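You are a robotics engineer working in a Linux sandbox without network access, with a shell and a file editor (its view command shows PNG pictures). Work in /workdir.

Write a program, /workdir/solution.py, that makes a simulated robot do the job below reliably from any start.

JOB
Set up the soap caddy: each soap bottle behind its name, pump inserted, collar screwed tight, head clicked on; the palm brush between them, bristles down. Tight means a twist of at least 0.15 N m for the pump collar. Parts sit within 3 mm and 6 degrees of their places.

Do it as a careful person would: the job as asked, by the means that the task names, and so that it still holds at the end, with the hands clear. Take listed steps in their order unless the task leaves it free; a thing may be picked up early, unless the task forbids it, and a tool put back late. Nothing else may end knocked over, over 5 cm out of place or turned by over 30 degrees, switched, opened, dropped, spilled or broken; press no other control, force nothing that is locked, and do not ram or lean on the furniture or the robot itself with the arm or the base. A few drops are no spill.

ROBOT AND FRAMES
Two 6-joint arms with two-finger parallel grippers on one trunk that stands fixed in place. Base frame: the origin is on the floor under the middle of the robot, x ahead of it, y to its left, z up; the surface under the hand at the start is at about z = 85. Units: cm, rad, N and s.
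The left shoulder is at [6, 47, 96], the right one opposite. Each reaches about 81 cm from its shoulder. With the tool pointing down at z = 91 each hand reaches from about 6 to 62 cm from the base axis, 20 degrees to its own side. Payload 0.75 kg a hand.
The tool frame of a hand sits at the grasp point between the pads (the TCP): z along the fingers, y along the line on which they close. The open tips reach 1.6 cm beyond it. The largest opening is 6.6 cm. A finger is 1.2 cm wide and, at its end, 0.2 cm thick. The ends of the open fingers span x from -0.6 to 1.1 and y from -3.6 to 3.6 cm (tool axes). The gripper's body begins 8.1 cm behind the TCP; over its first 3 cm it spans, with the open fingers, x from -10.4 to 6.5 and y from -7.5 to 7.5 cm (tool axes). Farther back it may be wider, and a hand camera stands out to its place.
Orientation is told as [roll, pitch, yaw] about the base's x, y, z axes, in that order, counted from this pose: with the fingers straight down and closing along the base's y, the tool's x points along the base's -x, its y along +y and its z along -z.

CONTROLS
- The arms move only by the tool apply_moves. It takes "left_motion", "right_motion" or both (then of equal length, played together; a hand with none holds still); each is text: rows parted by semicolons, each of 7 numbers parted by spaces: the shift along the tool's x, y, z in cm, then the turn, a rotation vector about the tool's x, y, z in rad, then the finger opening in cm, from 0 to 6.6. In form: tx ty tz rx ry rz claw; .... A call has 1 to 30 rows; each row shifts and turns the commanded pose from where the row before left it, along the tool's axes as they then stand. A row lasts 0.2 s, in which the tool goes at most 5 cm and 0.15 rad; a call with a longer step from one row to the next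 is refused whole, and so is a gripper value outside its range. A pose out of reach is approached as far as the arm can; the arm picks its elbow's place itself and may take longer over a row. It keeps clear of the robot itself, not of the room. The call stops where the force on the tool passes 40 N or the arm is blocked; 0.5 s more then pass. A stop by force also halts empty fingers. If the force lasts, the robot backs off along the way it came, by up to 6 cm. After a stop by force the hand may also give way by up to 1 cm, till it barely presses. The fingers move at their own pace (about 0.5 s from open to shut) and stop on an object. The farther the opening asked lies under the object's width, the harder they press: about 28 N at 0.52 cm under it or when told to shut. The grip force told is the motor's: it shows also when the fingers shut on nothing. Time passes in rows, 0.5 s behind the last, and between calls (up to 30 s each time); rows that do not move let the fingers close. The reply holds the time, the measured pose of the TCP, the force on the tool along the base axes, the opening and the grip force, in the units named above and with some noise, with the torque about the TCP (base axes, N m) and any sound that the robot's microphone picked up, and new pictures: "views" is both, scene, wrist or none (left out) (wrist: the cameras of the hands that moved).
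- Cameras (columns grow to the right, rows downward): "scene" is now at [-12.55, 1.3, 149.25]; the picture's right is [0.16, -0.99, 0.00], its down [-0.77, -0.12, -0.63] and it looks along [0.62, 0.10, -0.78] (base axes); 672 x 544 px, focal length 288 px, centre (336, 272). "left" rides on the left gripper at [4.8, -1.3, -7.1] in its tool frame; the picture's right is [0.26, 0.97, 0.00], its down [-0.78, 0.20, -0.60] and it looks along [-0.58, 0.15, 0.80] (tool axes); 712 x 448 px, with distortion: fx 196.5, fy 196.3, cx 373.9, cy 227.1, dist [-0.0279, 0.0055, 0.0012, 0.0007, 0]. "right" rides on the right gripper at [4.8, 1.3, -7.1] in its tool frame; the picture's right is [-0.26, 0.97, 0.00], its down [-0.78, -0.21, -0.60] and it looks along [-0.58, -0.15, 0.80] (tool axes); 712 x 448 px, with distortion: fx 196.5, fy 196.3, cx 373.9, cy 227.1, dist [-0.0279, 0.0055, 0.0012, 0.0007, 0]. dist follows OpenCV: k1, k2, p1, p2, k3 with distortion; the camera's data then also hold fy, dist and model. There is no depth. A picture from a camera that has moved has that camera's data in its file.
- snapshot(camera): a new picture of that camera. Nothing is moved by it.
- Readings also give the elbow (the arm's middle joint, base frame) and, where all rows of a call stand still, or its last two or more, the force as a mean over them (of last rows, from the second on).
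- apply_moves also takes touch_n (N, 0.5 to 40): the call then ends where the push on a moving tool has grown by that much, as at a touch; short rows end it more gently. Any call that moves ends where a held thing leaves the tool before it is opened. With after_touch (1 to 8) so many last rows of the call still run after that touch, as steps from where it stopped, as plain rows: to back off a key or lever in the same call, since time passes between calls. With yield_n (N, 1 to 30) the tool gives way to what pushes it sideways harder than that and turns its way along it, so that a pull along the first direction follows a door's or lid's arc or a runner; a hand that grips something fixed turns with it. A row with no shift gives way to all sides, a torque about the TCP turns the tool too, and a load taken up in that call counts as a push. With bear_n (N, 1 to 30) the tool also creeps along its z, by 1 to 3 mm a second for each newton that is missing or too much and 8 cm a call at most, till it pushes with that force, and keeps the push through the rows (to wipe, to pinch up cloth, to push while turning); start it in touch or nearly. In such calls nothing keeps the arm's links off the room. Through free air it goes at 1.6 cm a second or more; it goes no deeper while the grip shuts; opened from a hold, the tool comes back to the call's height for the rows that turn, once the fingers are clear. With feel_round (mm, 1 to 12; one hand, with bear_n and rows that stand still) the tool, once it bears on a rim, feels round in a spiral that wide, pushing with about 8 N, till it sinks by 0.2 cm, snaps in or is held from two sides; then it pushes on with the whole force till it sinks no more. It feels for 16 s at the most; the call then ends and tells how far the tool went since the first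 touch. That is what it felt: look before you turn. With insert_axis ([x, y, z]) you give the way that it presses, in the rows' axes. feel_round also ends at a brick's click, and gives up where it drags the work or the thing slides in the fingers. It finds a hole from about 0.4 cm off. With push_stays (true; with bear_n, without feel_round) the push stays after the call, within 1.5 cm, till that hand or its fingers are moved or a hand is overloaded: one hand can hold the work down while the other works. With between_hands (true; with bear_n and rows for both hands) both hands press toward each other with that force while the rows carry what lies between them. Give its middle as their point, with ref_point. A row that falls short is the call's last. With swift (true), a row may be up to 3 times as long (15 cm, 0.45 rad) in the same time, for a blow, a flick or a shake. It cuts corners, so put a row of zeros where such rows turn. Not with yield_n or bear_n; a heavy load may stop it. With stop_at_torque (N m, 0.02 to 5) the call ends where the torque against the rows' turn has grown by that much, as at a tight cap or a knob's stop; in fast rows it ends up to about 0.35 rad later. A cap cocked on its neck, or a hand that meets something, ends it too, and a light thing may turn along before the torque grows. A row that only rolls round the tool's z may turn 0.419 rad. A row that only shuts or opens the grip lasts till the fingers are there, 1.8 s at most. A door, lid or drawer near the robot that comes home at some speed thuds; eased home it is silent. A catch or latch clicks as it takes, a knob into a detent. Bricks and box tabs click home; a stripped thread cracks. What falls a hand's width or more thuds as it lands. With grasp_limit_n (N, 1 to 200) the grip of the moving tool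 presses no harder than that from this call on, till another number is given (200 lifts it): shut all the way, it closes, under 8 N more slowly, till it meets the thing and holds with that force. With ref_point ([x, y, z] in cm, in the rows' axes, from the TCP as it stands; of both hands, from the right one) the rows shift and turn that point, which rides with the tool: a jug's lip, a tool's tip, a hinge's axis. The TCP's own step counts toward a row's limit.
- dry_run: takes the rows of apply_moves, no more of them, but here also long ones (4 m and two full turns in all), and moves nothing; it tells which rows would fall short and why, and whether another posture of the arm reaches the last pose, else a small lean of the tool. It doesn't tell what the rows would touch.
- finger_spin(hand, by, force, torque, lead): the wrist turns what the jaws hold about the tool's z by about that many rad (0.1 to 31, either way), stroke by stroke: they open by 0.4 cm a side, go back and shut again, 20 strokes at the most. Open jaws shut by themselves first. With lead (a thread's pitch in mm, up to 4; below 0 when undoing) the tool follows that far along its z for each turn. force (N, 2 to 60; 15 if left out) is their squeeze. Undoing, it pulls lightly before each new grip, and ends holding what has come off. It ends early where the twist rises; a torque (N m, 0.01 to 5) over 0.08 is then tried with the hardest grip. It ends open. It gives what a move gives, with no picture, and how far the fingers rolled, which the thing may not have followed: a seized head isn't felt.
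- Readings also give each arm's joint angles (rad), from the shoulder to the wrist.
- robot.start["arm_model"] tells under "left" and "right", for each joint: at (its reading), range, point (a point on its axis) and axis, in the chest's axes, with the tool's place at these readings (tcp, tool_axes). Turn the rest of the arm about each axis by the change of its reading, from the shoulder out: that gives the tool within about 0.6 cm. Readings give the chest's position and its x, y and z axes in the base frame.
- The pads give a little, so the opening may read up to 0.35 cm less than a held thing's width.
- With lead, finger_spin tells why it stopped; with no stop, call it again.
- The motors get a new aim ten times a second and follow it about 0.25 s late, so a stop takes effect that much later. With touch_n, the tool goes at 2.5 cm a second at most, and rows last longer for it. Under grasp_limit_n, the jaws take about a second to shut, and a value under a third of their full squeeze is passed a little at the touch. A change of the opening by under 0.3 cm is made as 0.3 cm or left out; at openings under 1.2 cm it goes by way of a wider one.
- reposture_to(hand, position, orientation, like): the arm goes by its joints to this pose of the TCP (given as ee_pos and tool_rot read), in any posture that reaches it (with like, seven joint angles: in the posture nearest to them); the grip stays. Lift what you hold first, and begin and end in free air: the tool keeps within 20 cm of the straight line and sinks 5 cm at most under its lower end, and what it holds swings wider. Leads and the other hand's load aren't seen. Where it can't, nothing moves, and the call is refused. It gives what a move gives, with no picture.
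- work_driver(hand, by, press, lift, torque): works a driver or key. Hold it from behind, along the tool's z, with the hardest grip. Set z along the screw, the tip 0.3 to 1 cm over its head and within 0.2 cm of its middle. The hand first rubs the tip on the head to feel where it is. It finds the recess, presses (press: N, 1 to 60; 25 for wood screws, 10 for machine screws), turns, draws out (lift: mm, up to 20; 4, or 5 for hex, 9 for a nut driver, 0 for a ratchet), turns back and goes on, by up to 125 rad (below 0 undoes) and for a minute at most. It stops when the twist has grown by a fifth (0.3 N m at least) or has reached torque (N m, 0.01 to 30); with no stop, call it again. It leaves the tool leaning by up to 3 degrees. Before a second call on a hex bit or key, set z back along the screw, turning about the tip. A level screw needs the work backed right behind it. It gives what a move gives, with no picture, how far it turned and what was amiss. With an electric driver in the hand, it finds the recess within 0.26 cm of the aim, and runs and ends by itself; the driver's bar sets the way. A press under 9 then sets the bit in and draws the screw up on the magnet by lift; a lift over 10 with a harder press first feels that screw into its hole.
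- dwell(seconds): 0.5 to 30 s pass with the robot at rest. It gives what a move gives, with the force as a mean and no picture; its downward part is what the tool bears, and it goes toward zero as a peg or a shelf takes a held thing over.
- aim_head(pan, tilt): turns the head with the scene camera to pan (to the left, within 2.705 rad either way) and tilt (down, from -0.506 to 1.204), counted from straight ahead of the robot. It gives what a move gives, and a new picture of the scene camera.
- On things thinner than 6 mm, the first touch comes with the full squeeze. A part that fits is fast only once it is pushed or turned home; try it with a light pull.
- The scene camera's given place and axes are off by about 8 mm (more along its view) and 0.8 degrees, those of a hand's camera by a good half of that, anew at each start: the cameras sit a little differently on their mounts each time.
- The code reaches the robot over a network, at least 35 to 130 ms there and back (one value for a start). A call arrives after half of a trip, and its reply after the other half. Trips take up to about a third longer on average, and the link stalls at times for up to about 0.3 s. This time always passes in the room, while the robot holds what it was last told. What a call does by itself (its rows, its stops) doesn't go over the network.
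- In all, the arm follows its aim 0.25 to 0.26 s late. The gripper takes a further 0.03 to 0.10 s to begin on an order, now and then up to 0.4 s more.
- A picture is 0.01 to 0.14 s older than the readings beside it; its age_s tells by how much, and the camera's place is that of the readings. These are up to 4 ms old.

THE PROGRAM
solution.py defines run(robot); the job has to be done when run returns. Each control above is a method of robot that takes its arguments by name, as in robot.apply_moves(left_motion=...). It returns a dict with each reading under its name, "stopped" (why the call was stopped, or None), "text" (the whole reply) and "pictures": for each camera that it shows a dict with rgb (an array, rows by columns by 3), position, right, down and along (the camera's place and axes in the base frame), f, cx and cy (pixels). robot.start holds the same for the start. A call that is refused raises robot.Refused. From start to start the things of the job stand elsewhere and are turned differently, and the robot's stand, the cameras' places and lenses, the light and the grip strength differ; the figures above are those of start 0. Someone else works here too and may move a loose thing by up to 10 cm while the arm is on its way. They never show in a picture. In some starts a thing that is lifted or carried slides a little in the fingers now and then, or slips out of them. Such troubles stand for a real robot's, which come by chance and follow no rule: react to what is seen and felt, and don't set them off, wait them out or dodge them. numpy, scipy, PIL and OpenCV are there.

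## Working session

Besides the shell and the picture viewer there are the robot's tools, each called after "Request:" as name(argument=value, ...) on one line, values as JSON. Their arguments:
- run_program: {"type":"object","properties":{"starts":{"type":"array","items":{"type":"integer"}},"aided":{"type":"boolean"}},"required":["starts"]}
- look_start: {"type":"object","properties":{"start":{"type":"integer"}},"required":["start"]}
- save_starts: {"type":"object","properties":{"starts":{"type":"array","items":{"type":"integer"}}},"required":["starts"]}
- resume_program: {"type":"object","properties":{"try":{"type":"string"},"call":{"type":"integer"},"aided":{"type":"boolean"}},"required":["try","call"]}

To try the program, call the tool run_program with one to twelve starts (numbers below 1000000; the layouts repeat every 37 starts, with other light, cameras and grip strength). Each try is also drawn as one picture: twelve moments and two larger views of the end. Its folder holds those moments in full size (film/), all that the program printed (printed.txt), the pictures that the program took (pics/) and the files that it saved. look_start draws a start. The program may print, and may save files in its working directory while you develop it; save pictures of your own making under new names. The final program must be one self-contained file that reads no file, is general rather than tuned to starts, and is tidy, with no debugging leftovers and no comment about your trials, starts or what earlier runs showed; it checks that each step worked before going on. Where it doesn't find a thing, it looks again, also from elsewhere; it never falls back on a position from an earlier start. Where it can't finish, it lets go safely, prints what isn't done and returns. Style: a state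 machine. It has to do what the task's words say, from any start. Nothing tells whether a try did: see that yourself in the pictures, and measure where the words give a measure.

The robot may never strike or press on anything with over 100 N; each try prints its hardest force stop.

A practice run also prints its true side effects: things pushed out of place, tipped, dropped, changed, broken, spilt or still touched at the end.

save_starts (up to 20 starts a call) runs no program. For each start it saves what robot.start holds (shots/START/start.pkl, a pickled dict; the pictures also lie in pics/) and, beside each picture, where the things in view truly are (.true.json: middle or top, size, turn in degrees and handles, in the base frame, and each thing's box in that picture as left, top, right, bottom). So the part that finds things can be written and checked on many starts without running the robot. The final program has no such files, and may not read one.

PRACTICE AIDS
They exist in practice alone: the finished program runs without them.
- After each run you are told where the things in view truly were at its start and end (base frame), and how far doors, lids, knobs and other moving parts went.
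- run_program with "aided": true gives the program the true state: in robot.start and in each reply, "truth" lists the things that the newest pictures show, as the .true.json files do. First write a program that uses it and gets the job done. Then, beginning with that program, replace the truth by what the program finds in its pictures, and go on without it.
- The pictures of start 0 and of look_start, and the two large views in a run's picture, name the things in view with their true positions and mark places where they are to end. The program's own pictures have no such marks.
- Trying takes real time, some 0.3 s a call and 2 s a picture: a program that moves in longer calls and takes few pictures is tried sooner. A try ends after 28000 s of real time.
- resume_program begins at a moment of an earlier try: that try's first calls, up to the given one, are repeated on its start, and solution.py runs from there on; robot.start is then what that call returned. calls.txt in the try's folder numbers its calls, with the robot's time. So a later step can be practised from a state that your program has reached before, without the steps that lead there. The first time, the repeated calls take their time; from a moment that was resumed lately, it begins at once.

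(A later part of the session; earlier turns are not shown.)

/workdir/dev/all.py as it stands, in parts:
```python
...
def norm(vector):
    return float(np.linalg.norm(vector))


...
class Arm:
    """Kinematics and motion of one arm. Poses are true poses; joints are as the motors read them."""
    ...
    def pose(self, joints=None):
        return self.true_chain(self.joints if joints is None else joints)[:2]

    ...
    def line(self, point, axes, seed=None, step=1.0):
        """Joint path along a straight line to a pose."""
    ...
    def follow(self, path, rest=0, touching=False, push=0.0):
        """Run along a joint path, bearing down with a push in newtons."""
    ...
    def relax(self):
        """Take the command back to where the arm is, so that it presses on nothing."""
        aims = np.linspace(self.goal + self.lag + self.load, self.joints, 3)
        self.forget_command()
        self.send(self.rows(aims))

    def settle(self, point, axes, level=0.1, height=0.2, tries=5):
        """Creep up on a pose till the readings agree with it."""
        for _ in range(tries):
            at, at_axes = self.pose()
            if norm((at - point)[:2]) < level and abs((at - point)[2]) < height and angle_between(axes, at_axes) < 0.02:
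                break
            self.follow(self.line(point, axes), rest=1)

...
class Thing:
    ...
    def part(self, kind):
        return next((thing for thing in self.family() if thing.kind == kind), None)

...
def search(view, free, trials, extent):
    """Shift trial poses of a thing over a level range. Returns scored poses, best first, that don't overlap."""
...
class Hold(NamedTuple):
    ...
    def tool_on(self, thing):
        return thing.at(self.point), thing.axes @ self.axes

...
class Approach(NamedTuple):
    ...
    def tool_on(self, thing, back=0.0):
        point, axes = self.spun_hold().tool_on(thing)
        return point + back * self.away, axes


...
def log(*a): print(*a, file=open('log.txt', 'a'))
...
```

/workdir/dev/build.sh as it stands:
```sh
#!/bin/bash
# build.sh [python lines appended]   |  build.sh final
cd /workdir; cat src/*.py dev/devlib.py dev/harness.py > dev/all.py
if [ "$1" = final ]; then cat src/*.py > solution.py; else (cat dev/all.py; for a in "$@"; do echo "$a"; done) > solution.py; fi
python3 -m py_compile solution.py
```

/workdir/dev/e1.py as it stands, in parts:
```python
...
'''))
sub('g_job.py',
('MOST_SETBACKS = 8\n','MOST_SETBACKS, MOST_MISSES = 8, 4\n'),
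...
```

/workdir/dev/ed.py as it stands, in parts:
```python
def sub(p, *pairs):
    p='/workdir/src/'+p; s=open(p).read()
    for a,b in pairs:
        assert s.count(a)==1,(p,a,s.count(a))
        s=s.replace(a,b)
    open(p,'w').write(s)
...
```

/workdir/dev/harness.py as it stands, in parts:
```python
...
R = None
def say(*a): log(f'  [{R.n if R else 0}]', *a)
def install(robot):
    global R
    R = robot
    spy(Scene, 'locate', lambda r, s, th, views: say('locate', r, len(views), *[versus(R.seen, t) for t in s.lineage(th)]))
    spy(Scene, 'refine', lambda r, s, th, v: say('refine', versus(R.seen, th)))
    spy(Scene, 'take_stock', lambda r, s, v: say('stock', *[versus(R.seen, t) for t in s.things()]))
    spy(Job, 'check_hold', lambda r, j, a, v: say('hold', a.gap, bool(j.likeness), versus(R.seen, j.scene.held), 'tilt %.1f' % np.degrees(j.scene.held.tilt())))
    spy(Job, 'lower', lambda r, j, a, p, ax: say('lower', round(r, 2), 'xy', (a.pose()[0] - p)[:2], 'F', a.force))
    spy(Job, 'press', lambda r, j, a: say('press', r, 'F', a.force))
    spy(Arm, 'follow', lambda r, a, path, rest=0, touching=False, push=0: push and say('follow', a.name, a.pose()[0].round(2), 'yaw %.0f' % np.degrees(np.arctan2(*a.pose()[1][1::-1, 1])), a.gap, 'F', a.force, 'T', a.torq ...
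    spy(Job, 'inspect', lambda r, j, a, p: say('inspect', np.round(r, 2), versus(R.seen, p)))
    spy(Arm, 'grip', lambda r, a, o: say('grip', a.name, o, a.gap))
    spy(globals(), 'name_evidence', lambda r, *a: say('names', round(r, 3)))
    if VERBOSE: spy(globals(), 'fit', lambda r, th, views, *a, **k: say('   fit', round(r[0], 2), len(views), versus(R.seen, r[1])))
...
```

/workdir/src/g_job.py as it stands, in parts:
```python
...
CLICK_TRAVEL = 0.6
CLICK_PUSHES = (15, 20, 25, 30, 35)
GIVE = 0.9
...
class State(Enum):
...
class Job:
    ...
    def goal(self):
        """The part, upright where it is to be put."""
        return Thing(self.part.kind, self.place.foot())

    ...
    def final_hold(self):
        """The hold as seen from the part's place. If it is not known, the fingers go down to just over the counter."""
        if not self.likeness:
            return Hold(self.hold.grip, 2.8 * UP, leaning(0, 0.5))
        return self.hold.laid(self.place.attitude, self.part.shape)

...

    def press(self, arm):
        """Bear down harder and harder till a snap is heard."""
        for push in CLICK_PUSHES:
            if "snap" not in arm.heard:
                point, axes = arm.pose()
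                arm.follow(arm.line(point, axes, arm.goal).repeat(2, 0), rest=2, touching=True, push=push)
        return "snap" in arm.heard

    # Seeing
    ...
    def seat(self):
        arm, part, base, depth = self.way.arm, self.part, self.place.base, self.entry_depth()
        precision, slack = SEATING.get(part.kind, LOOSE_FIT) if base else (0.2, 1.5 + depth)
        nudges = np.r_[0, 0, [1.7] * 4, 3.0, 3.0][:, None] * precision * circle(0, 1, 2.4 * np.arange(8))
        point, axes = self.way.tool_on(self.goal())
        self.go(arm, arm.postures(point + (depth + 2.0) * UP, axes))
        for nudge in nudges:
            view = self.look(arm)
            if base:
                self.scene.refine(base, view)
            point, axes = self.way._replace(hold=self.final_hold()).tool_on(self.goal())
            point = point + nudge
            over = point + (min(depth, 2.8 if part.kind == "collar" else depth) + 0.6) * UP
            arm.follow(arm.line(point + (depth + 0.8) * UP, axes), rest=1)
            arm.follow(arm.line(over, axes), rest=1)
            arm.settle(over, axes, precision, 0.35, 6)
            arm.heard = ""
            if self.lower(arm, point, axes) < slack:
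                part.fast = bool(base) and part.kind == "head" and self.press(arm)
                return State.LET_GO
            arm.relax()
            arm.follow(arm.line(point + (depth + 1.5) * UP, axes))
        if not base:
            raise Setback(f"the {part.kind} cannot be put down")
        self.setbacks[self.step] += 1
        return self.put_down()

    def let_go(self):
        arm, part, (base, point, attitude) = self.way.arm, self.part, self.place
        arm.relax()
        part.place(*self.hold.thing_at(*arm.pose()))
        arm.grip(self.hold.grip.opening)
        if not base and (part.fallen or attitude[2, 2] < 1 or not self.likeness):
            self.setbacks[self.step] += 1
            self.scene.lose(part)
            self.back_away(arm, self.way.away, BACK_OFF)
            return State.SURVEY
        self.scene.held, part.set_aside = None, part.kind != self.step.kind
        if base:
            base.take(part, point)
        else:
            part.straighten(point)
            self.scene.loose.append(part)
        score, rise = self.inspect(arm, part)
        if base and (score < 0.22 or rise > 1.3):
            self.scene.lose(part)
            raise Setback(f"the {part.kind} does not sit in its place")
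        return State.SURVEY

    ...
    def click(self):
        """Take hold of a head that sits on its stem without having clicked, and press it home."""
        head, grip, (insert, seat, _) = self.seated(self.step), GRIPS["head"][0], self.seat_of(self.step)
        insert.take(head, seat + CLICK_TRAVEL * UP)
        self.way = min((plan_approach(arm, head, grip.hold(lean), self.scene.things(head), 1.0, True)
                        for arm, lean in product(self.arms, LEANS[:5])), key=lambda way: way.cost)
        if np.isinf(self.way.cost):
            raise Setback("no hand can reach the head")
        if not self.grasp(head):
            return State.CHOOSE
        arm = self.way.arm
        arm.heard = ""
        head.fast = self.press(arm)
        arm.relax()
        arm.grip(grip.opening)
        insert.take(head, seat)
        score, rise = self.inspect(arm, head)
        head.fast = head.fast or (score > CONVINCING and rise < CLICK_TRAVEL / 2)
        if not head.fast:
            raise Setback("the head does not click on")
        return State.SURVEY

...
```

Request:
resume_program(try="040_start1013", call=560, aided=true)

```text
start 1013: the program ran to its end; ended at 942 s after 1 calls; force stops 0; side effects: none; picture: runs/043_start1013/film.png
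truly, at the start (base frame, cm): soap caddy middle [57.7, 0.6, 86.5], turned -92.0 degrees; dish soap bottle middle [52.2, 33.7, 90.8], turned -64.0 degrees; pump insert middle [47.9, -15.9, 91.9], turned -69.0 degrees; hand soap bottle middle [54.5, 19.7, 90.8], turned -105.0 degrees; pump insert middle [49.9, -21.2, 91.9], turned -69.0 degrees; palm brush middle [73.5, -25.3, 88.7], turned 178.0 degrees; pump collar middle [40.6, 8.8, 85.9], turned -96.0 degrees; pump head middle [46.2, -1.8, 86.1], turned -178.0 degrees; pump collar middle [46.1, 12.5, 85.9], turned -165.0 degrees; pump head middle [48.9, -8.3, 86.1], turned -102.0 degrees; pump stand middle [48.9, -18.5, 89.7], turned -69.0 degrees; scrubbing brush middle [70.7, 23.1, 89.2], turned -20.0 degrees
truly, at the end (base frame, cm): soap caddy middle [57.6, 0.5, 86.5], turned -91.0 degrees; dish soap bottle middle [57.2, 8.6, 91.9], turned -72.0 degrees; pump insert middle [56.8, 9.0, 95.2], turned -46.0 degrees; hand soap bottle middle [57.5, -7.0, 91.6], turned -113.0 degrees; pump insert middle [57.5, -7.0, 94.9], turned -85.0 degrees; palm brush middle [73.5, -25.3, 88.7], turned 178.0 degrees; pump collar middle [57.5, -7.0, 97.1], turned -152.0 degrees; pump head middle [55.2, 10.4, 100.9], turned -128.0 degrees; pump collar middle [56.5, 9.2, 97.3], turned 104.0 degrees; pump head middle [48.9, -8.3, 86.1], turned -102.0 degrees; scrubbing brush middle [70.7, 23.1, 89.2], turned -20.0 degrees; dish cloth middle [76.2, -3.2, 85.3], its own corners [[62.5, 9.0, 85.5], [63.8, -15.9, 85.3], [88.8, -15.0, 85.5], [87.7, 10.0, 85.4]], 100% lying open; sink stopper middle [69.0, 35.0, 86.9], turned -90.0 degrees; pump stand middle [48.9, -18.4, 89.7], turned -69.0 degrees
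truly, parts that move: rice cooker heat dial turns from 210 (shut) to 0 (open) degrees: 210 at the start, 210 to 210 on the way, 210 at the end
{'left_ee_pos': [54.27, 10.85, 104.27], 'left_tool_rot': [-0.023, -0.578, -0.625], 'left_wrist_force': [5.1, -3.6, 1.0], 'left_mean force': None, 'left_finger_gap': 4.22, 'heard': None}
soap caddy [57.6, 0.5, 86.5] 0 [85.0, 88.0]
dish soap bottle [57.2, 8.6, 91.9] 10 [85.6, 98.3]
pump insert [56.8, 9.0, 95.2] 10 [89.1, 101.4]
pump head [55.2, 10.4, 100.9] 8 [99.5, 102.3]
pump collar [56.5, 9.2, 97.3] 10 [96.1, 98.6]
```

```bash
cd /workdir; cp dev/final_v1.py solution.py
```

```text
(no output)
```

```bash
cd /workdir; ls runs/037_start* -d | head -3; ls runs/038_start14 | grep -v job_ | head; f=$(ls runs/03[4-7]_start*/log.txt | head -1); grep -n -B7 -A4 " press " $f | cut -c1-200 | head -40; grep -n "JOINT_STIFFNESS\|JOINT_PLAY" src/b_arm.py | head -4
```

```text
calls.txt
film
film.png
log.txt
pics
printed.txt
rec.pkl
solution.py
6:JOINT_PLAY = np.radians([0.32, 0.72, 0.40, 0.14, 0.14, 0.16])
7:JOINT_STIFFNESS = np.array([50.0, 265.0, 250.0, 40.0, 60.0, 15.0])
209:        slack = np.clip(self.goal + self.lag - self.joints, -JOINT_PLAY, JOINT_PLAY)
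219:            self.lag = np.where(step != 0, np.sign(step) * JOINT_PLAY, self.lag)ls: cannot access 'runs/037_start*': No such file or directory
ls: cannot access 'runs/03[4-7]_start*/log.txt': No such file or directory
```

```bash
cd /workdir; ls runs | cut -d_ -f1 | uniq -c | tr '\n' ' '; ls runs/*/log.txt | wc -l; f=runs/038_start14/log.txt; grep -n -B6 -A3 " press " $f | grep -v "   fit" | cut -c1-200 | head -30; sed -n 1,60p dev/devlib.py
```

```text
      1 002       1 004       2 005       1 006       1 007       2 008       2 009       1 010       1 011       1 012       1 013       1 014       1 015       1 016       1 017       1 018       1 019       1 020       1 021       6 022       1 023      12 024       1 025       6 026      10 027      10 028      10 029      10 030      12 031      10 038      12 039      12 040       1 041       1 042       1 043 104


import pickle, time
np.set_printoptions(precision=3, suppress=True, linewidth=170)
def log(*a): print(*a, file=open('log.txt', 'a'))
class Rec:
    def __init__(s, robot):
        s._r = robot; s.start = robot.start; s.Refused = robot.Refused; s.n = 0; s.last = s.seen = robot.start; s.f = open('rec.pkl', 'wb'); s.dump('start', {}, robot.start)
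    def dump(s, name, kw, rep):
        r = dict(rep); r['pictures'] = {c: {k: v for k, v in p.items() if k != 'rgb'} for c, p in (rep.get('pictures') or {}).items()}
        pickle.dump((s.n, name, kw, r), s.f); s.f.flush()
    def __getattr__(s, name):
        def call(**kw):
            rep = getattr(s._r, name)(**kw); s.n += 1; s.dump(name, kw, rep); s.last = rep
            if rep.get('pictures'): s.seen = rep
            return rep
        return call
def things(rep, name):
    return sorted([t for t in rep['truth'] if name in t['name']], key=lambda t: -t['centre'][1])
def save_state(arms, extra=None, name='state.pkl'):
    pickle.dump(([{k: v for k, v in a.__dict__.items() if k not in ('robot', 'reply')} for a in arms], extra), open(name, 'wb'))
def load_state(robot, path):
    st, extra = pickle.load(open(path, 'rb')); arms = []
    for d in st:
        a = Arm.__new__(Arm); a.__dict__.update(d); a.robot = robot; arms.append(a)
        if robot: a.read(robot.start)
    return arms, extra
def load_rec(run):
    import glob, os
    out = []; f = open(run + '/rec.pkl', 'rb')
    try:
        while True: out.append(pickle.load(f))
    except EOFError: pass
    files = {c: sorted(glob.glob(f'{run}/pics/*_{c}.png'), key=lambda p: int(os.path.basename(p).split('_')[0])) for c in ('left', 'right', 'scene')}
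    used = dict.fromkeys(files, 0)
    for n, name, kw, rep in out:
        for c, p in rep['pictures'].items():
            p['file'] = files[c][used[c]] if used[c] < len(files[c]) else None; used[c] += 1
    return out
def rec_reply(entry):
    n, name, kw, rep = entry; rep = dict(rep)
    rep['pictures'] = {c: dict(p, rgb=cv2.imread(p['file'])[..., ::-1].copy()) for c, p in rep['pictures'].items()}
    return rep
def tr(t): return {k: v for k, v in t.items() if k not in ('box', 'name')}
def state(a, tag=''):
    p, ax = a.pose()
    log(f'[{a.robot.n}] {tag:10s}', a.name[0], p.round(2), 'gap', a.gap, 'gf', a.reply[a.name + '_finger_force'], 'F', a.force, 'T', a.reply[a.name + '_ft_torque'], (a.reply['stopped'] or '')[:70], a.reply.get('sound', '') or '')
def truth(robot, *names):
    rep = robot.snapshot(camera='scene')
    for n in names:
        for t in things(rep, n): log('   ', t['name'], t['centre'], 'yaw', t.get('yaw'), 'tilt', t.get('tilt'), t['foot_top_z'], {k: v for k, v in t.items() if k not in ('name', 'centre', 'yaw', 'tilt', 'foot_top_z', 'size', 'box')} or '')
    return rep
def hole(caddy, k): return np.r_[caddy[:2] + 7.5 * k * np.array([np.cos(caddy[2]), np.sin(caddy[2])]), 85.4]
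def brief(robot, near, *names):
    rep = robot.snapshot(camera='scene'); out = ''
    for n in names:
        ts = things(rep, n)
        if not ts: out += f' | {n} unseen'; continue
        t = min(ts, key=lambda t: norm(np.array(t['centre'][:2]) - near[:2])); out += f" | {n} {t['centre']} y{t.get('yaw'):.0f} t{t.get('tilt')} {t['foot_top_z']}"
    log('     ', out); return rep
```

```bash
cd /workdir; grep -l " press " runs/03[01]*/log.txt | head -3; f=$(grep -l " press " runs/031*/log.txt | head -1); grep -v "   fit" $f | grep -B5 -A3 " press " | cut -c1-200 | head -24
cat > dev/pr.py <<'E'
import glob,re,sys,numpy as np
np.set_printoptions(precision=2,suppress=True,linewidth=170)
rows=[]
for f in sorted(sum((glob.glob(p+'/log.txt') for p in sys.argv[1:]),[])):
    L=[l for l in open(f) if '   fit' not in l]
    for i,l in enumerate(L):
        if re.search(r'\] press ',l):
            k=i-1; P=[]
            while '] follow ' in L[k]:
                m=re.search(r'follow (\w+) \[([^\]]*)\]',L[k]); P.insert(0,np.array(m[2].split(),float)); arm=m[1]; k-=1
            if '] lower' not in L[k] or not P: continue
            m=re.search(r'lower (\S+) xy \[([^\]]*)\]',L[k]); xy=np.array(m[2].split(),float)
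            # seat estimate from the last refine line is not logged; use first pose
            ins=next((x for x in L[i:i+8] if 'inspect' in x),'').strip()
            rows.append((np.linalg.norm((P[-1]-P[0])[:2]),f[5:-8],arm[0],len(P),P[0],(P[-1]-P[0]),float(m[1]),xy,ins[-60:]))
rows.sort(key=lambda r:-r[0])
print(len(rows),np.bincount([r[3] for r in rows]),np.percentile([r[0] for r in rows],[50,75,90,95,100]))
for r in rows[:14]: print(*r[1:])
E
python3 dev/pr.py 'runs/02[4-9]*' 'runs/03[0-8]*'
```

```text
runs/030_start1/log.txt
runs/030_start10/log.txt
runs/030_start2/log.txt
94 [ 0  4 68 22] [0.43 0.59 0.82 0.96 1.32]
029_start13 l 3 [ 49.06   0.72 102.4 ] [-0.75  1.09 -0.33] 1.03 [0.02 0.13] [608] inspect [0.79 0.28] head:-1.5,3.1,0.1 y-0 t5
027_start11 l 3 [ 44.56   5.61 102.22] [-0.9   0.94 -0.3 ] 0.64 [ 0.18 -0.23] [516] inspect [0.8  0.11] head:3.4,-5.0,-0.5 y-0 t4
029_start32 l 3 [ 43.75   9.32 102.35] [-0.81  0.94 -0.4 ] 0.68 [ 0.09 -0.04] [523] inspect [0.91 0.09] head:-5.1,4.5,0.1 y2 t4
028_start16 l 3 [ 51.91  12.09 102.3 ] [-0.83  0.74 -0.4 ] 0.91 [-0.   -0.03] [543] inspect [0.88 0.07] head:-4.9,3.0,0.9 y1 t4
029_start34 l 3 [ 44.73   2.02 102.53] [-0.74  0.69 -0.54] 0.94 [ 0.08 -0.06] [529] inspect [0.95 0.11] head:-1.8,0.4,0.8 y-1 t3
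027_start14 l 3 [ 57.34   9.05 102.28] [-0.7   0.61 -0.35] 0.79 [-0.04  0.02] [634] inspect [0.76 0.23] head:-1.5,3.3,-0.5 y2 t4
024_start10 l 3 [ 47.45   9.94 102.4 ] [-0.66  0.6  -0.41] 0.72 [ 0.09 -0.22] [532] inspect [0.92 0.19] head:-3.5,3.2,0.3 y0 t3
027_start21 r 3 [ 47.75  -6.33 102.6 ] [-0.57 -0.68 -0.07] 0.84 [0.04 0.1 ] [875] inspect [ 0.5  -0.11] head:-0.8,3.2,-5.2 y-0
028_start18 l 3 [ 53.2   20.36 102.23] [-0.83  0.28 -0.33] 0.76 [ 0.23 -0.08] [569] inspect [0.86 0.11] head:1.9,0.1,-1.1 y0 t3
030_start2 l 3 [ 44.46   4.11 102.39] [-0.53  0.66 -0.49] 0.9 [ 0.05 -0.09] [622] inspect [0.92 0.06] head:5.7,-3.1,-0.2 y-0 t3
028_start23 l 3 [ 47.78   0.62 102.42] [-0.53  0.55 -0.4 ] 0.96 [ 0.1  -0.04] [469] inspect [0.84 0.11] head:0.6,4.4,2.1 y-1 t5
038_start17 l 3 [ 48.88   7.77 102.58] [-0.53  0.53 -0.62] 0.85 [ 0.08 -0.05] [622] inspect [0.59 0.05] head:-7.2,-1.7,0.2 y1 t3
029_start33 l 3 [ 42.83   4.39 102.46] [-0.49  0.55 -0.53] 0.97 [ 0.2  -0.27] [492] inspect [0.86 0.01] head:-1.2,0.8,0.3 y0 t3
027_start12 l 3 [ 47.48  16.12 102.44] [-0.6   0.41 -0.35] 0.62 [ 0.21 -0.27] [451] inspect [0.89 0.03] head:-0.6,-3.4,0.0 y-0 t4
```

```bash
cd /workdir; bash dev/build.sh "STOP = lambda job, st: job.step is not None and job.step.kind == 'brush'" "VERBOSE = False"; cat dev/res.sh
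```

```text
#!/bin/bash
# res.sh run call STATE [python lines]
cd /workdir; d=$(ls -d runs/$1); f=$(ls $d/job_$2.$3.pkl) || exit 1; echo /workdir/$f > dev/resume.txt; shift 3
bash dev/build.sh "RESUMING = True" "$@"; echo $d
```

Request:
run_program(starts=[1013,13,32], aided=true)

```text
start 1013: the program ran to its end; ended at 1364 s after 716 calls; force stops 0; side effects: none; picture: runs/044_start1013/film.png
truly, at the start (base frame, cm): soap caddy middle [57.7, 0.6, 86.5], turned -92.0 degrees; dish soap bottle middle [52.2, 33.7, 90.8], turned -64.0 degrees; pump insert middle [47.9, -15.9, 91.9], turned -69.0 degrees; hand soap bottle middle [54.5, 19.7, 90.8], turned -105.0 degrees; pump insert middle [49.9, -21.2, 91.9], turned -69.0 degrees; palm brush middle [73.5, -25.3, 88.7], turned 178.0 degrees; pump collar middle [40.6, 8.8, 85.9], turned -96.0 degrees; pump head middle [46.2, -1.8, 86.1], turned -178.0 degrees; pump collar middle [46.1, 12.5, 85.9], turned -165.0 degrees; pump head middle [48.9, -8.3, 86.1], turned -102.0 degrees; pump stand middle [48.9, -18.5, 89.7], turned -69.0 degrees; scrubbing brush middle [70.7, 23.1, 89.2], turned -20.0 degrees
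truly, at the end (base frame, cm): soap caddy middle [57.6, 0.2, 86.5], turned -91.0 degrees; dish soap bottle middle [57.7, 7.7, 91.6], turned -109.0 degrees; pump insert middle [57.7, 7.8, 94.9], turned -39.0 degrees; hand soap bottle middle [57.5, -7.3, 91.6], turned -99.0 degrees; pump insert middle [57.5, -7.3, 94.9], turned -31.0 degrees; palm brush middle [73.5, -25.3, 88.7], turned 178.0 degrees; pump collar middle [57.5, -7.3, 97.1], turned -133.0 degrees; pump head middle [57.0, 8.7, 100.9], turned -140.0 degrees; pump collar middle [57.7, 7.7, 97.1], turned 99.0 degrees; pump head middle [56.6, -8.1, 100.9], turned -48.0 degrees; pump stand middle [48.9, -18.7, 89.7], turned -69.0 degrees
truly, parts that move: rice cooker heat dial turns from 210 (shut) to 0 (open) degrees: 210 at the start, 210 to 210 on the way, 210 at the end; left store cupboard door turns from 0 (shut) to 108 (open) degrees: 0 at the start, 0 to 0 on the way, 0 at the end; right store cupboard door turns from 0 (shut) to 108 (open) degrees: 0 at the start, 0 to 0 on the way, 0 at the end
Setback in LET_GO: the hand bottle does not sit in its place
Setback in PICK: the collar is not where it was seen

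start 13: the program ran to its end; ended at 920 s after 560 calls; force stops 0; side effects: none; picture: runs/044_start13/film.png
truly, at the start (base frame, cm): soap caddy middle [50.2, 7.6, 86.5], turned -95.0 degrees; dish soap bottle middle [41.4, 33.4, 90.8], turned 25.0 degrees; pump insert middle [54.5, -11.1, 91.9], turned -103.0 degrees; hand soap bottle middle [51.2, 24.8, 90.8], turned -90.0 degrees; pump insert middle [53.2, -16.6, 91.9], turned -103.0 degrees; palm brush middle [37.8, -16.3, 88.7], turned 32.0 degrees; pump collar middle [36.2, 12.4, 85.9], turned 179.0 degrees; pump head middle [39.4, 2.3, 86.1], turned 64.0 degrees; pump collar middle [41.8, 17.6, 85.9], turned 74.0 degrees; pump head middle [40.6, -9.0, 86.1], turned -171.0 degrees; pump stand middle [53.9, -13.8, 89.7], turned -103.0 degrees
truly, at the end (base frame, cm): soap caddy middle [50.2, 7.1, 86.5], turned -96.0 degrees; dish soap bottle middle [50.9, 14.5, 91.6], turned 9.0 degrees; pump insert middle [50.9, 14.6, 94.9], turned -78.0 degrees; hand soap bottle middle [49.3, -0.4, 91.6], turned -112.0 degrees; pump insert middle [49.3, -0.4, 94.9], turned -129.0 degrees; palm brush middle [37.8, -16.3, 88.7], turned 32.0 degrees; pump collar middle [49.3, -0.4, 97.1], turned 141.0 degrees; pump head middle [52.1, 14.4, 100.8], turned 80.0 degrees; pump collar middle [50.9, 14.5, 97.1], turned 57.0 degrees; pump head middle [48.7, 0.6, 100.9], turned -150.0 degrees; sink stopper middle [64.0, 40.0, 86.9], turned -90.0 degrees; scrubbing brush middle [65.7, 28.1, 89.2], turned -20.0 degrees
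truly, parts that move: rice cooker heat dial turns from 210 (shut) to 0 (open) degrees: 210 at the start, 210 to 210 on the way, 210 at the end; left store cupboard door turns from 0 (shut) to 108 (open) degrees: 0 at the start, 0 to 0 on the way, 0 at the end; right store cupboard door turns from 0 (shut) to 108 (open) degrees: 0 at the start, 0 to 0 on the way, 0 at the end

start 32: the program ran to its end; ended at 921 s after 557 calls; force stops 0; side effects: none; picture: runs/044_start32/film.png
truly, at the start (base frame, cm): soap caddy middle [45.2, 1.4, 86.5], turned -84.0 degrees; dish soap bottle middle [31.9, 24.9, 90.8], turned -80.0 degrees; pump insert middle [45.7, -18.9, 91.9], turned -95.0 degrees; hand soap bottle middle [42.2, 19.7, 90.8], turned 4.0 degrees; pump insert middle [45.2, -24.5, 91.9], turned -95.0 degrees; palm brush middle [33.7, -15.2, 88.7], turned 34.0 degrees; pump collar middle [31.2, 9.8, 85.9], turned -109.0 degrees; pump head middle [32.4, -2.7, 86.1], turned -79.0 degrees; pump collar middle [32.2, 16.7, 85.9], turned -65.0 degrees; pump head middle [33.1, -8.5, 86.1], turned -87.0 degrees; pump stand middle [45.5, -21.7, 89.7], turned -95.0 degrees; scrubbing brush middle [60.7, 23.1, 89.2], turned -20.0 degrees; rice cooker heat dial middle [73.3, -21.0, 90.2], turned to 210.0 degrees (shut 210.0, open 0.0); dish cloth middle [66.2, -3.2, 85.3], its own corners [[52.5, 9.0, 85.5], [53.8, -15.9, 85.3], [78.8, -14.9, 85.5], [77.7, 10.0, 85.4]], 100% lying open
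truly, at the end (base frame, cm): soap caddy middle [45.3, 1.4, 86.5], turned -84.0 degrees; dish soap bottle middle [44.5, 8.9, 91.6], turned -84.0 degrees; pump insert middle [44.4, 8.9, 94.9], turned 18.0 degrees; hand soap bottle middle [46.0, -6.1, 91.6], turned 7.0 degrees; pump insert middle [46.0, -6.1, 94.9], turned -91.0 degrees; palm brush middle [33.7, -15.2, 88.7], turned 34.0 degrees; pump collar middle [44.5, 8.9, 97.1], turned -107.0 degrees; pump head middle [43.4, 9.5, 100.9], turned -121.0 degrees; pump collar middle [46.0, -6.1, 97.1], turned -104.0 degrees; pump head middle [45.4, -7.1, 100.9], turned -31.0 degrees; pump stand middle [45.4, -21.8, 89.7], turned -96.0 degrees; sink stopper middle [59.0, 35.0, 86.9], turned -90.0 degrees; scrubbing brush middle [60.7, 23.1, 89.2], turned -20.0 degrees
truly, parts that move: rice cooker heat dial turns from 210 (shut) to 0 (open) degrees: 210 at the start, 210 to 210 on the way, 210 at the end; left store cupboard door turns from 0 (shut) to 108 (open) degrees: 0 at the start, 0 to 0 on the way, 0 at the end; right store cupboard door turns from 0 (shut) to 108 (open) degrees: 0 at the start, 0 to 0 on the way, 0 at the end
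```

```bash
cd /workdir; cp dev/final_v1.py solution.py; for d in runs/044*; do echo $d; grep -A14 "SEAT seat the head" $d/log.txt | grep "SEAT\|lower\|follow\|inspect\|SETB" | cut -c1-130; done
```

```text
runs/044_start1013
[662] SEAT seat the head of the dish bottle t=1286.2 cpu=137
  [672] lower 1.01 xy [ 0.017 -0.01 ] F [ 4.7 -3.3  5.3]
  [673] follow left [ 57.59   8.4  102.81] yaw 50 2.27 F [-0.74  0.74  6.88] T [-0.03 -0.18  0.  ] [-0.03 -0.01 -0.01] 
  [674] follow left [ 57.24   8.66 102.75] yaw 50 2.27 F [ 4.34 -2.89 15.24] T [-0.04 -0.09 -0.04] [ 0.    0.01 -0.01] 
  [675] follow left [ 56.77   8.98 102.4 ] yaw 51 2.27 F [ 5.09 -3.44 17.76] T [-0.12 -0.18 -0.02] [ 0.   -0.02 -0.02] snap
  [680] inspect [0.48 0.12] head:2.9,2.9,3.9 y0 t4
[697] SEAT seat the head of the hand bottle t=1339.6 cpu=141
  [707] lower 0.92 xy [0.164 0.179] F [0.2 0.8 6.2]
  [708] follow right [ 57.87  -7.57 102.38] yaw 131 2.27 F [ 0.63 -0.13  7.12] T [-0.02  0.03 -0.02] [ 0.   -0.01  0.  ] 
  [709] follow right [ 57.54  -7.74 102.01] yaw 131 2.27 F [ 1.89  1.41 12.21] T [ 0.15 -0.14 -0.05] [-0.01  0.02 -0.01] snap
  [714] inspect [0.64 0.12] head:7.5,-0.4,0.3 y-1 t3
runs/044_start13
[509] SEAT seat the head of the dish bottle t=847.8 cpu=41
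  [517] lower 0.85 xy [ 0.158 -0.104] F [0.3 0.1 7. ]
  [518] follow left [ 50.87  15.04 102.36] yaw 70 2.29 F [0.78 0.2  8.15] T [ 0.04 -0.06  0.  ] [0.   0.   0.01] 
  [519] follow left [ 50.31  15.35 101.97] yaw 70 2.29 F [ 2.86 -1.11 12.37] T [ 0.03 -0.15  0.02] [ 0.04 -0.03 -0.01] snap
  [524] inspect [0.69 0.11] head:0.2,3.6,-0.2 y0 t2
[542] SEAT seat the head of the hand bottle t=895.7 cpu=44
  [551] lower 1.14 xy [0.127 0.02 ] F [ 4.2 -3.7  4.9]
  [552] follow left [ 49.24   0.25 102.49] yaw 50 2.29 F [ 0.92 -1.09  6.07] T [-0.04 -0.09  0.04] [-0.03  0.03  0.  ] 
  [553] follow left [ 48.88   0.59 102.02] yaw 50 2.29 F [ 2.34 -3.14 12.97] T [-0.02 -0.13  0.01] [ 0.02 -0.01  0.03] snap
  [558] inspect [0.67 0.16] head:1.1,3.6,-1.0 y-0 t3
runs/044_start32
[497] SEAT seat the head of the dish bottle t=839.2 cpu=43
  [508] lower 0.63 xy [ 0.604 -0.266] F [-0.5 -1.1 12.3]
  [509] follow left [ 44.15   9.3  102.35] yaw 49 2.3 F [-3.51  2.39  6.78] T [-0.04 -0.03  0.03] [0.   0.01 0.01] 
  [510] follow left [ 43.89   9.47 101.92] yaw 49 2.3 F [ 0.63 -1.6  12.96] T [-0.11 -0.08  0.  ] [-0.01  0.03  0.  ] snap
  [515] inspect [0.59 0.05] head:-4.8,4.0,-0.4 y1
[534] SEAT seat the head of the hand bottle t=892.8 cpu=45
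  [548] lower 0.65 xy [0.343 0.281] F [-0.6  0.8 10.6]
  [549] follow right [ 45.58  -5.87 102.45] yaw 139 2.3 F [-1.4  -0.78  7.94] T [ 0.07 -0.07 -0.01] [-0.01  0.    0.03] 
  [550] follow right [ 45.33  -6.2  102.09] yaw 139 2.3 F [ 1.92  1.94 12.4 ] T [ 0.13 -0.1   0.02] [ 0.01 -0.02  0.02] snap
  [555] inspect [0.63 0.14] head:-3.5,4.8,-0.3 y0 t2
```

```bash
cd /workdir; cp -r src dev/src_v1; cat dev/ed.py; python3 - <<'E'
import sys; sys.path.insert(0,'dev')
from ed import sub
sub('g_job.py',
('''    def press(self, arm):
        """Bear down harder and harder till a snap is heard."""
        for push in CLICK_PUSHES:
            if "snap" not in arm.heard:
                point, axes = arm.pose()
                arm.follow(arm.line(point, axes, arm.goal).repeat(2, 0), rest=2, touching=True, push=push)
        return "snap" in arm.heard
''','''    def press(self, arm, point, axes):
        """Bear down over a point harder and harder till a snap is heard. End over it, so the bottle is left upright."""
        arm.relax()
        for push in CLICK_PUSHES:
            if "snap" not in arm.heard:
                aim = np.r_[point[:2], arm.pose(arm.goal)[0][2] - 0.15]
                arm.follow(arm.line(aim, axes, arm.goal).repeat(2, 0), rest=2, touching=True, push=push)
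        arm.relax()
        arm.settle(np.r_[point[:2], arm.pose()[0][2]], axes, 0.25, 1.0, 2)
        return "snap" in arm.heard
'''),
('part.kind == "head" and self.press(arm)','part.kind == "head" and self.press(arm, point, axes)'),
('head.fast = self.press(arm)','head.fast = self.press(arm, *arm.pose())'),
('CLICK_PUSHES = (15, 20, 25, 30, 35)','CLICK_PUSHES = (10, 15, 20, 25, 30)'))
E
sed -i "s|spy(Job, 'press', lambda r, j, a: say('press', r, 'F', a.force))|spy(Job, 'press', lambda r, j, a, p, ax: say('press', r, 'F', a.force, 'off', a.pose()[0] - p, round(angle_between(ax, a.pose()[1]), 3)))|" dev/harness.py
cat > dev/tilt.py <<'E'
_follow = Arm.follow
def _f(a, path, rest=0, touching=False, push=0):
    _follow(a, path, rest, touching, push)
    if JOB[0].part and JOB[0].part.kind == 'head' and (touching or push):
        ts = [t for t in R._r.snapshot(camera='scene')['truth'] if 'soap bottle' in t['name']]
        say('  tilt', push, (a.pose()[0] - JOB[0].way._replace(hold=JOB[0].final_hold()).tool_on(JOB[0].goal())[0]).round(2), a.force, [t.get('tilt') for t in ts], a.heard)
Arm.follow = _f
JOB = [None]
def STOP(job, st):
    JOB[0] = job
    return st is State.SURVEY
VERBOSE = False
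E
bash dev/res.sh 044_start1013 662 SEAT "$(cat dev/tilt.py)"
```

```text
def sub(p, *pairs):
    p='/workdir/src/'+p; s=open(p).read()
    for a,b in pairs:
        assert s.count(a)==1,(p,a,s.count(a))
        s=s.replace(a,b)
    open(p,'w').write(s)
def cut(p,a,b,new=''):
    p='/workdir/src/'+p; s=open(p).read(); i=s.index(a); j=s.index(b,i) if b else len(s); open(p,'w').write(s[:i]+new+s[j:])
runs/044_start1013
```

Request:
resume_program(try="044_start1013", call=662, aided=true)

```text
start 1013: the program ran to its end; ended at 1309 s after 23 calls; force stops 0; side effects: none; picture: runs/045_start1013/film.png
truly, at the start (base frame, cm): soap caddy middle [57.7, 0.6, 86.5], turned -92.0 degrees; dish soap bottle middle [52.2, 33.7, 90.8], turned -64.0 degrees; pump insert middle [47.9, -15.9, 91.9], turned -69.0 degrees; hand soap bottle middle [54.5, 19.7, 90.8], turned -105.0 degrees; pump insert middle [49.9, -21.2, 91.9], turned -69.0 degrees; palm brush middle [73.5, -25.3, 88.7], turned 178.0 degrees; pump collar middle [40.6, 8.8, 85.9], turned -96.0 degrees; pump head middle [46.2, -1.8, 86.1], turned -178.0 degrees; pump collar middle [46.1, 12.5, 85.9], turned -165.0 degrees; pump head middle [48.9, -8.3, 86.1], turned -102.0 degrees; pump stand middle [48.9, -18.5, 89.7], turned -69.0 degrees; scrubbing brush middle [70.7, 23.1, 89.2], turned -20.0 degrees
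truly, at the end (base frame, cm): soap caddy middle [57.6, 0.2, 86.5], turned -91.0 degrees; dish soap bottle middle [57.7, 7.7, 91.6], turned -107.0 degrees; pump insert middle [57.7, 7.7, 94.9], turned -37.0 degrees; hand soap bottle middle [57.5, -7.3, 91.6], turned -101.0 degrees; pump insert middle [57.5, -7.3, 94.9], turned -32.0 degrees; palm brush middle [73.5, -25.3, 88.7], turned 178.0 degrees; pump collar middle [57.5, -7.3, 97.1], turned -135.0 degrees; pump head middle [56.9, 8.6, 100.9], turned -139.0 degrees; pump collar middle [57.7, 7.7, 97.1], turned 101.0 degrees; pump head middle [48.9, -8.3, 86.1], turned -102.0 degrees; scrubbing brush middle [70.7, 23.1, 89.2], turned -20.0 degrees; dish cloth middle [76.2, -3.2, 85.3], its own corners [[62.5, 9.0, 85.5], [63.8, -15.9, 85.3], [88.8, -15.0, 85.5], [87.7, 10.0, 85.4]], 100% lying open; pump stand middle [48.9, -18.7, 89.7], turned -69.0 degrees; sink stopper middle [69.0, 35.0, 86.9], turned -90.0 degrees
truly, parts that move: rice cooker heat dial turns from 210 (shut) to 0 (open) degrees: 210 at the start, 210 to 210 on the way, 210 at the end; left store cupboard door turns from 0 (shut) to 108 (open) degrees: 0 at the start, 0 to 0 on the way, 0 at the end; right store cupboard door turns from 0 (shut) to 108 (open) degrees: 0 at the start, 0 to 0 on the way, 0 at the end
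```

```bash
cd /workdir; cp dev/final_v1.py solution.py; grep "tilt\|press\|inspect\|SETB\|Trace" runs/045*/log.txt | grep -v hold | cut -c1-150
```

```text
  [668]   tilt 0 [ 0.   -0.07  1.38] [ 0.9 -0.4  1.7] [0, 0] 
  [669]   tilt 0 [0.12 0.05 1.12] [ 5.  -5.3  2.3] [0, 0] 
  [670]   tilt 0 [ 0.14 -0.01  1.  ] [ 4.1 -3.5  4. ] [1, 0] 
  [672]   tilt 10 [-0.07  0.09  0.62] [-2.6   2.43  5.81] [1, 0] 
  [673]   tilt 15 [-0.13  0.09  0.01] [ 3.54 -1.92 13.95] [1, 0] snap
  [675] press True F [ 4.9 -4.3 -0.6] off [ 0.005 -0.092  0.457] 0.003
  [680] inspect [0.6  0.15] head:4.2,4.0,3.9 y-1
```

```bash
cd /workdir; f=runs/044_start1013/log.txt; grep -B22 -A10 "SETBACK the hand bottle" $f | cut -c1-170; grep -B8 -A6 "SETBACK the collar" $f | cut -c1-190
```

```text
[322] CHOOSE tighten the collar of the dish bottle t=None cpu=30
[322] PLAN seat the hand bottle t=None cpu=30
[322] PICK seat the hand bottle t=None cpu=30
  [324] locate True 1 hand bottle:4.6,2.0,2.0
  [328] locate True 2 hand bottle:3.3,2.0,4.3
  [331] locate True 3 hand bottle:2.8,2.2,4.7
  [333] grip left 0 4.93
[335] CARRY seat the hand bottle t=569.3 cpu=31
  [339] hold 4.93 True hand bottle:3.8,2.7,15.5 t20 tilt 19.9
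  [339] locate True 1 caddy:3.0,1.2,4.9 y1
  [341] hold 4.93 True hand bottle:3.8,2.3,15.6 t20 tilt 20.1
  [341] locate True 2 caddy:2.4,1.3,5.3 y1
[341] SEAT seat the hand bottle t=578.2 cpu=32
  [343] hold 4.93 True hand bottle:2.7,2.4,4.3 tilt 0.6
  [343] refine caddy:2.4,1.3,5.3 y1
  [349] lower 1.81 xy [0.205 0.049] F [-3.   3.2  4.8]
  [352] hold 4.93 True hand bottle:3.5,2.5,4.9 tilt 0.3
  [352] refine caddy:2.4,1.3,5.3 y1
  [360] lower -0.08 xy [0.083 0.069] F [-0.8  2.1  5.1]
[360] LET_GO seat the hand bottle t=601.5 cpu=32
  [362] grip left 6.6 6.59
  [365] inspect [ 0.22 -0.07] hand bottle:3.2,1.3,5.3
  SETBACK the hand bottle does not sit in its place ['let_go:2146']
[365] RECOVER seat the hand bottle t=607.2 cpu=32
[365] SURVEY seat the hand bottle t=607.2 cpu=32
  [367] stock caddy:2.4,1.3,5.3 y1 dish bottle:2.7,0.4,5.3 insert:1.7,0.3,5.3 collar:2.7,0.3,5.3 stand:4.1,0.7,4.6 y-0 insert:4.1,1.6,4.6 brush:16.0,-3.0,0.0 collar:5.0,0
[367] CHOOSE seat the hand bottle t=None cpu=33
[367] SEEK seat the hand bottle t=None cpu=33
[428] CHOOSE seat the hand bottle t=846.5 cpu=99
[428] PLAN seat the insert of the hand bottle t=846.5 cpu=100
[428] PICK seat the insert of the hand bottle t=846.5 cpu=100
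  [430] locate True 1 stand:4.6,-2.6,4.4 y1 insert:5.7,-2.0,4.3
  [432] locate True 2 stand:7.2,-1.2,1.4 y1 insert:8.0,-0.3,1.2
  [492] inspect [0.7  0.15] hand bottle:3.0,-5.0,0.0
[492] SURVEY seat the collar of the hand bottle t=946.7 cpu=107
  [494] stock caddy:6.0,-0.6,0.7 y1 dish bottle:6.6,-1.4,0.7 insert:5.6,-1.5,0.7 collar:6.6,-1.5,0.7 stand:7.3,0.8,1.3 y1 brush:16.0,-3.0,0.0 collar:5.0,0.0,0.0 head:8.6,2.0,0.0 y8 head:2.3,
[494] CHOOSE seat the collar of the hand bottle t=None cpu=107
[494] PLAN seat the collar of the hand bottle t=None cpu=109
[494] PICK seat the collar of the hand bottle t=None cpu=109
  [496] locate True 1 collar:4.2,2.1,2.6
  [498] locate False 2 collar:-83.8,19.1,2.6
  SETBACK the collar is not where it was seen ['pick:1997', 'grasp:2011', 'lose_sight_of:2036']
[498] RECOVER seat the collar of the hand bottle t=958.9 cpu=109
[498] SURVEY seat the collar of the hand bottle t=958.9 cpu=109
  [500] stock caddy:6.0,-0.6,0.7 y1 dish bottle:6.6,-1.4,0.7 insert:5.6,-1.5,0.7 collar:6.6,-1.5,0.7 stand:7.3,0.8,1.3 y1 brush:16.0,-3.0,0.0 head:8.6,2.0,0.0 y8 head:2.3,-2.5,0.0 y-8  hand 
[500] CHOOSE seat the collar of the hand bottle t=None cpu=110
[500] SEEK seat the collar of the hand bottle t=None cpu=110
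[517] CHOOSE seat the collar of the hand bottle t=1020.2 cpu=126
```

```bash
cd /workdir; python3 - <<'E'
import sys; sys.path.insert(0,'dev')
from ed import sub
sub('g_job.py',
('if base and (score < 0.22 or rise > 1.3):','if base and not part.fast and (score < 0.22 or rise > 1.3):'),
('axes, 0.25, 1.0, 2)','axes, 0.25, 1.0, 3)'))
E
bash dev/build.sh "VERBOSE = False"
```

```text
(no output)
```

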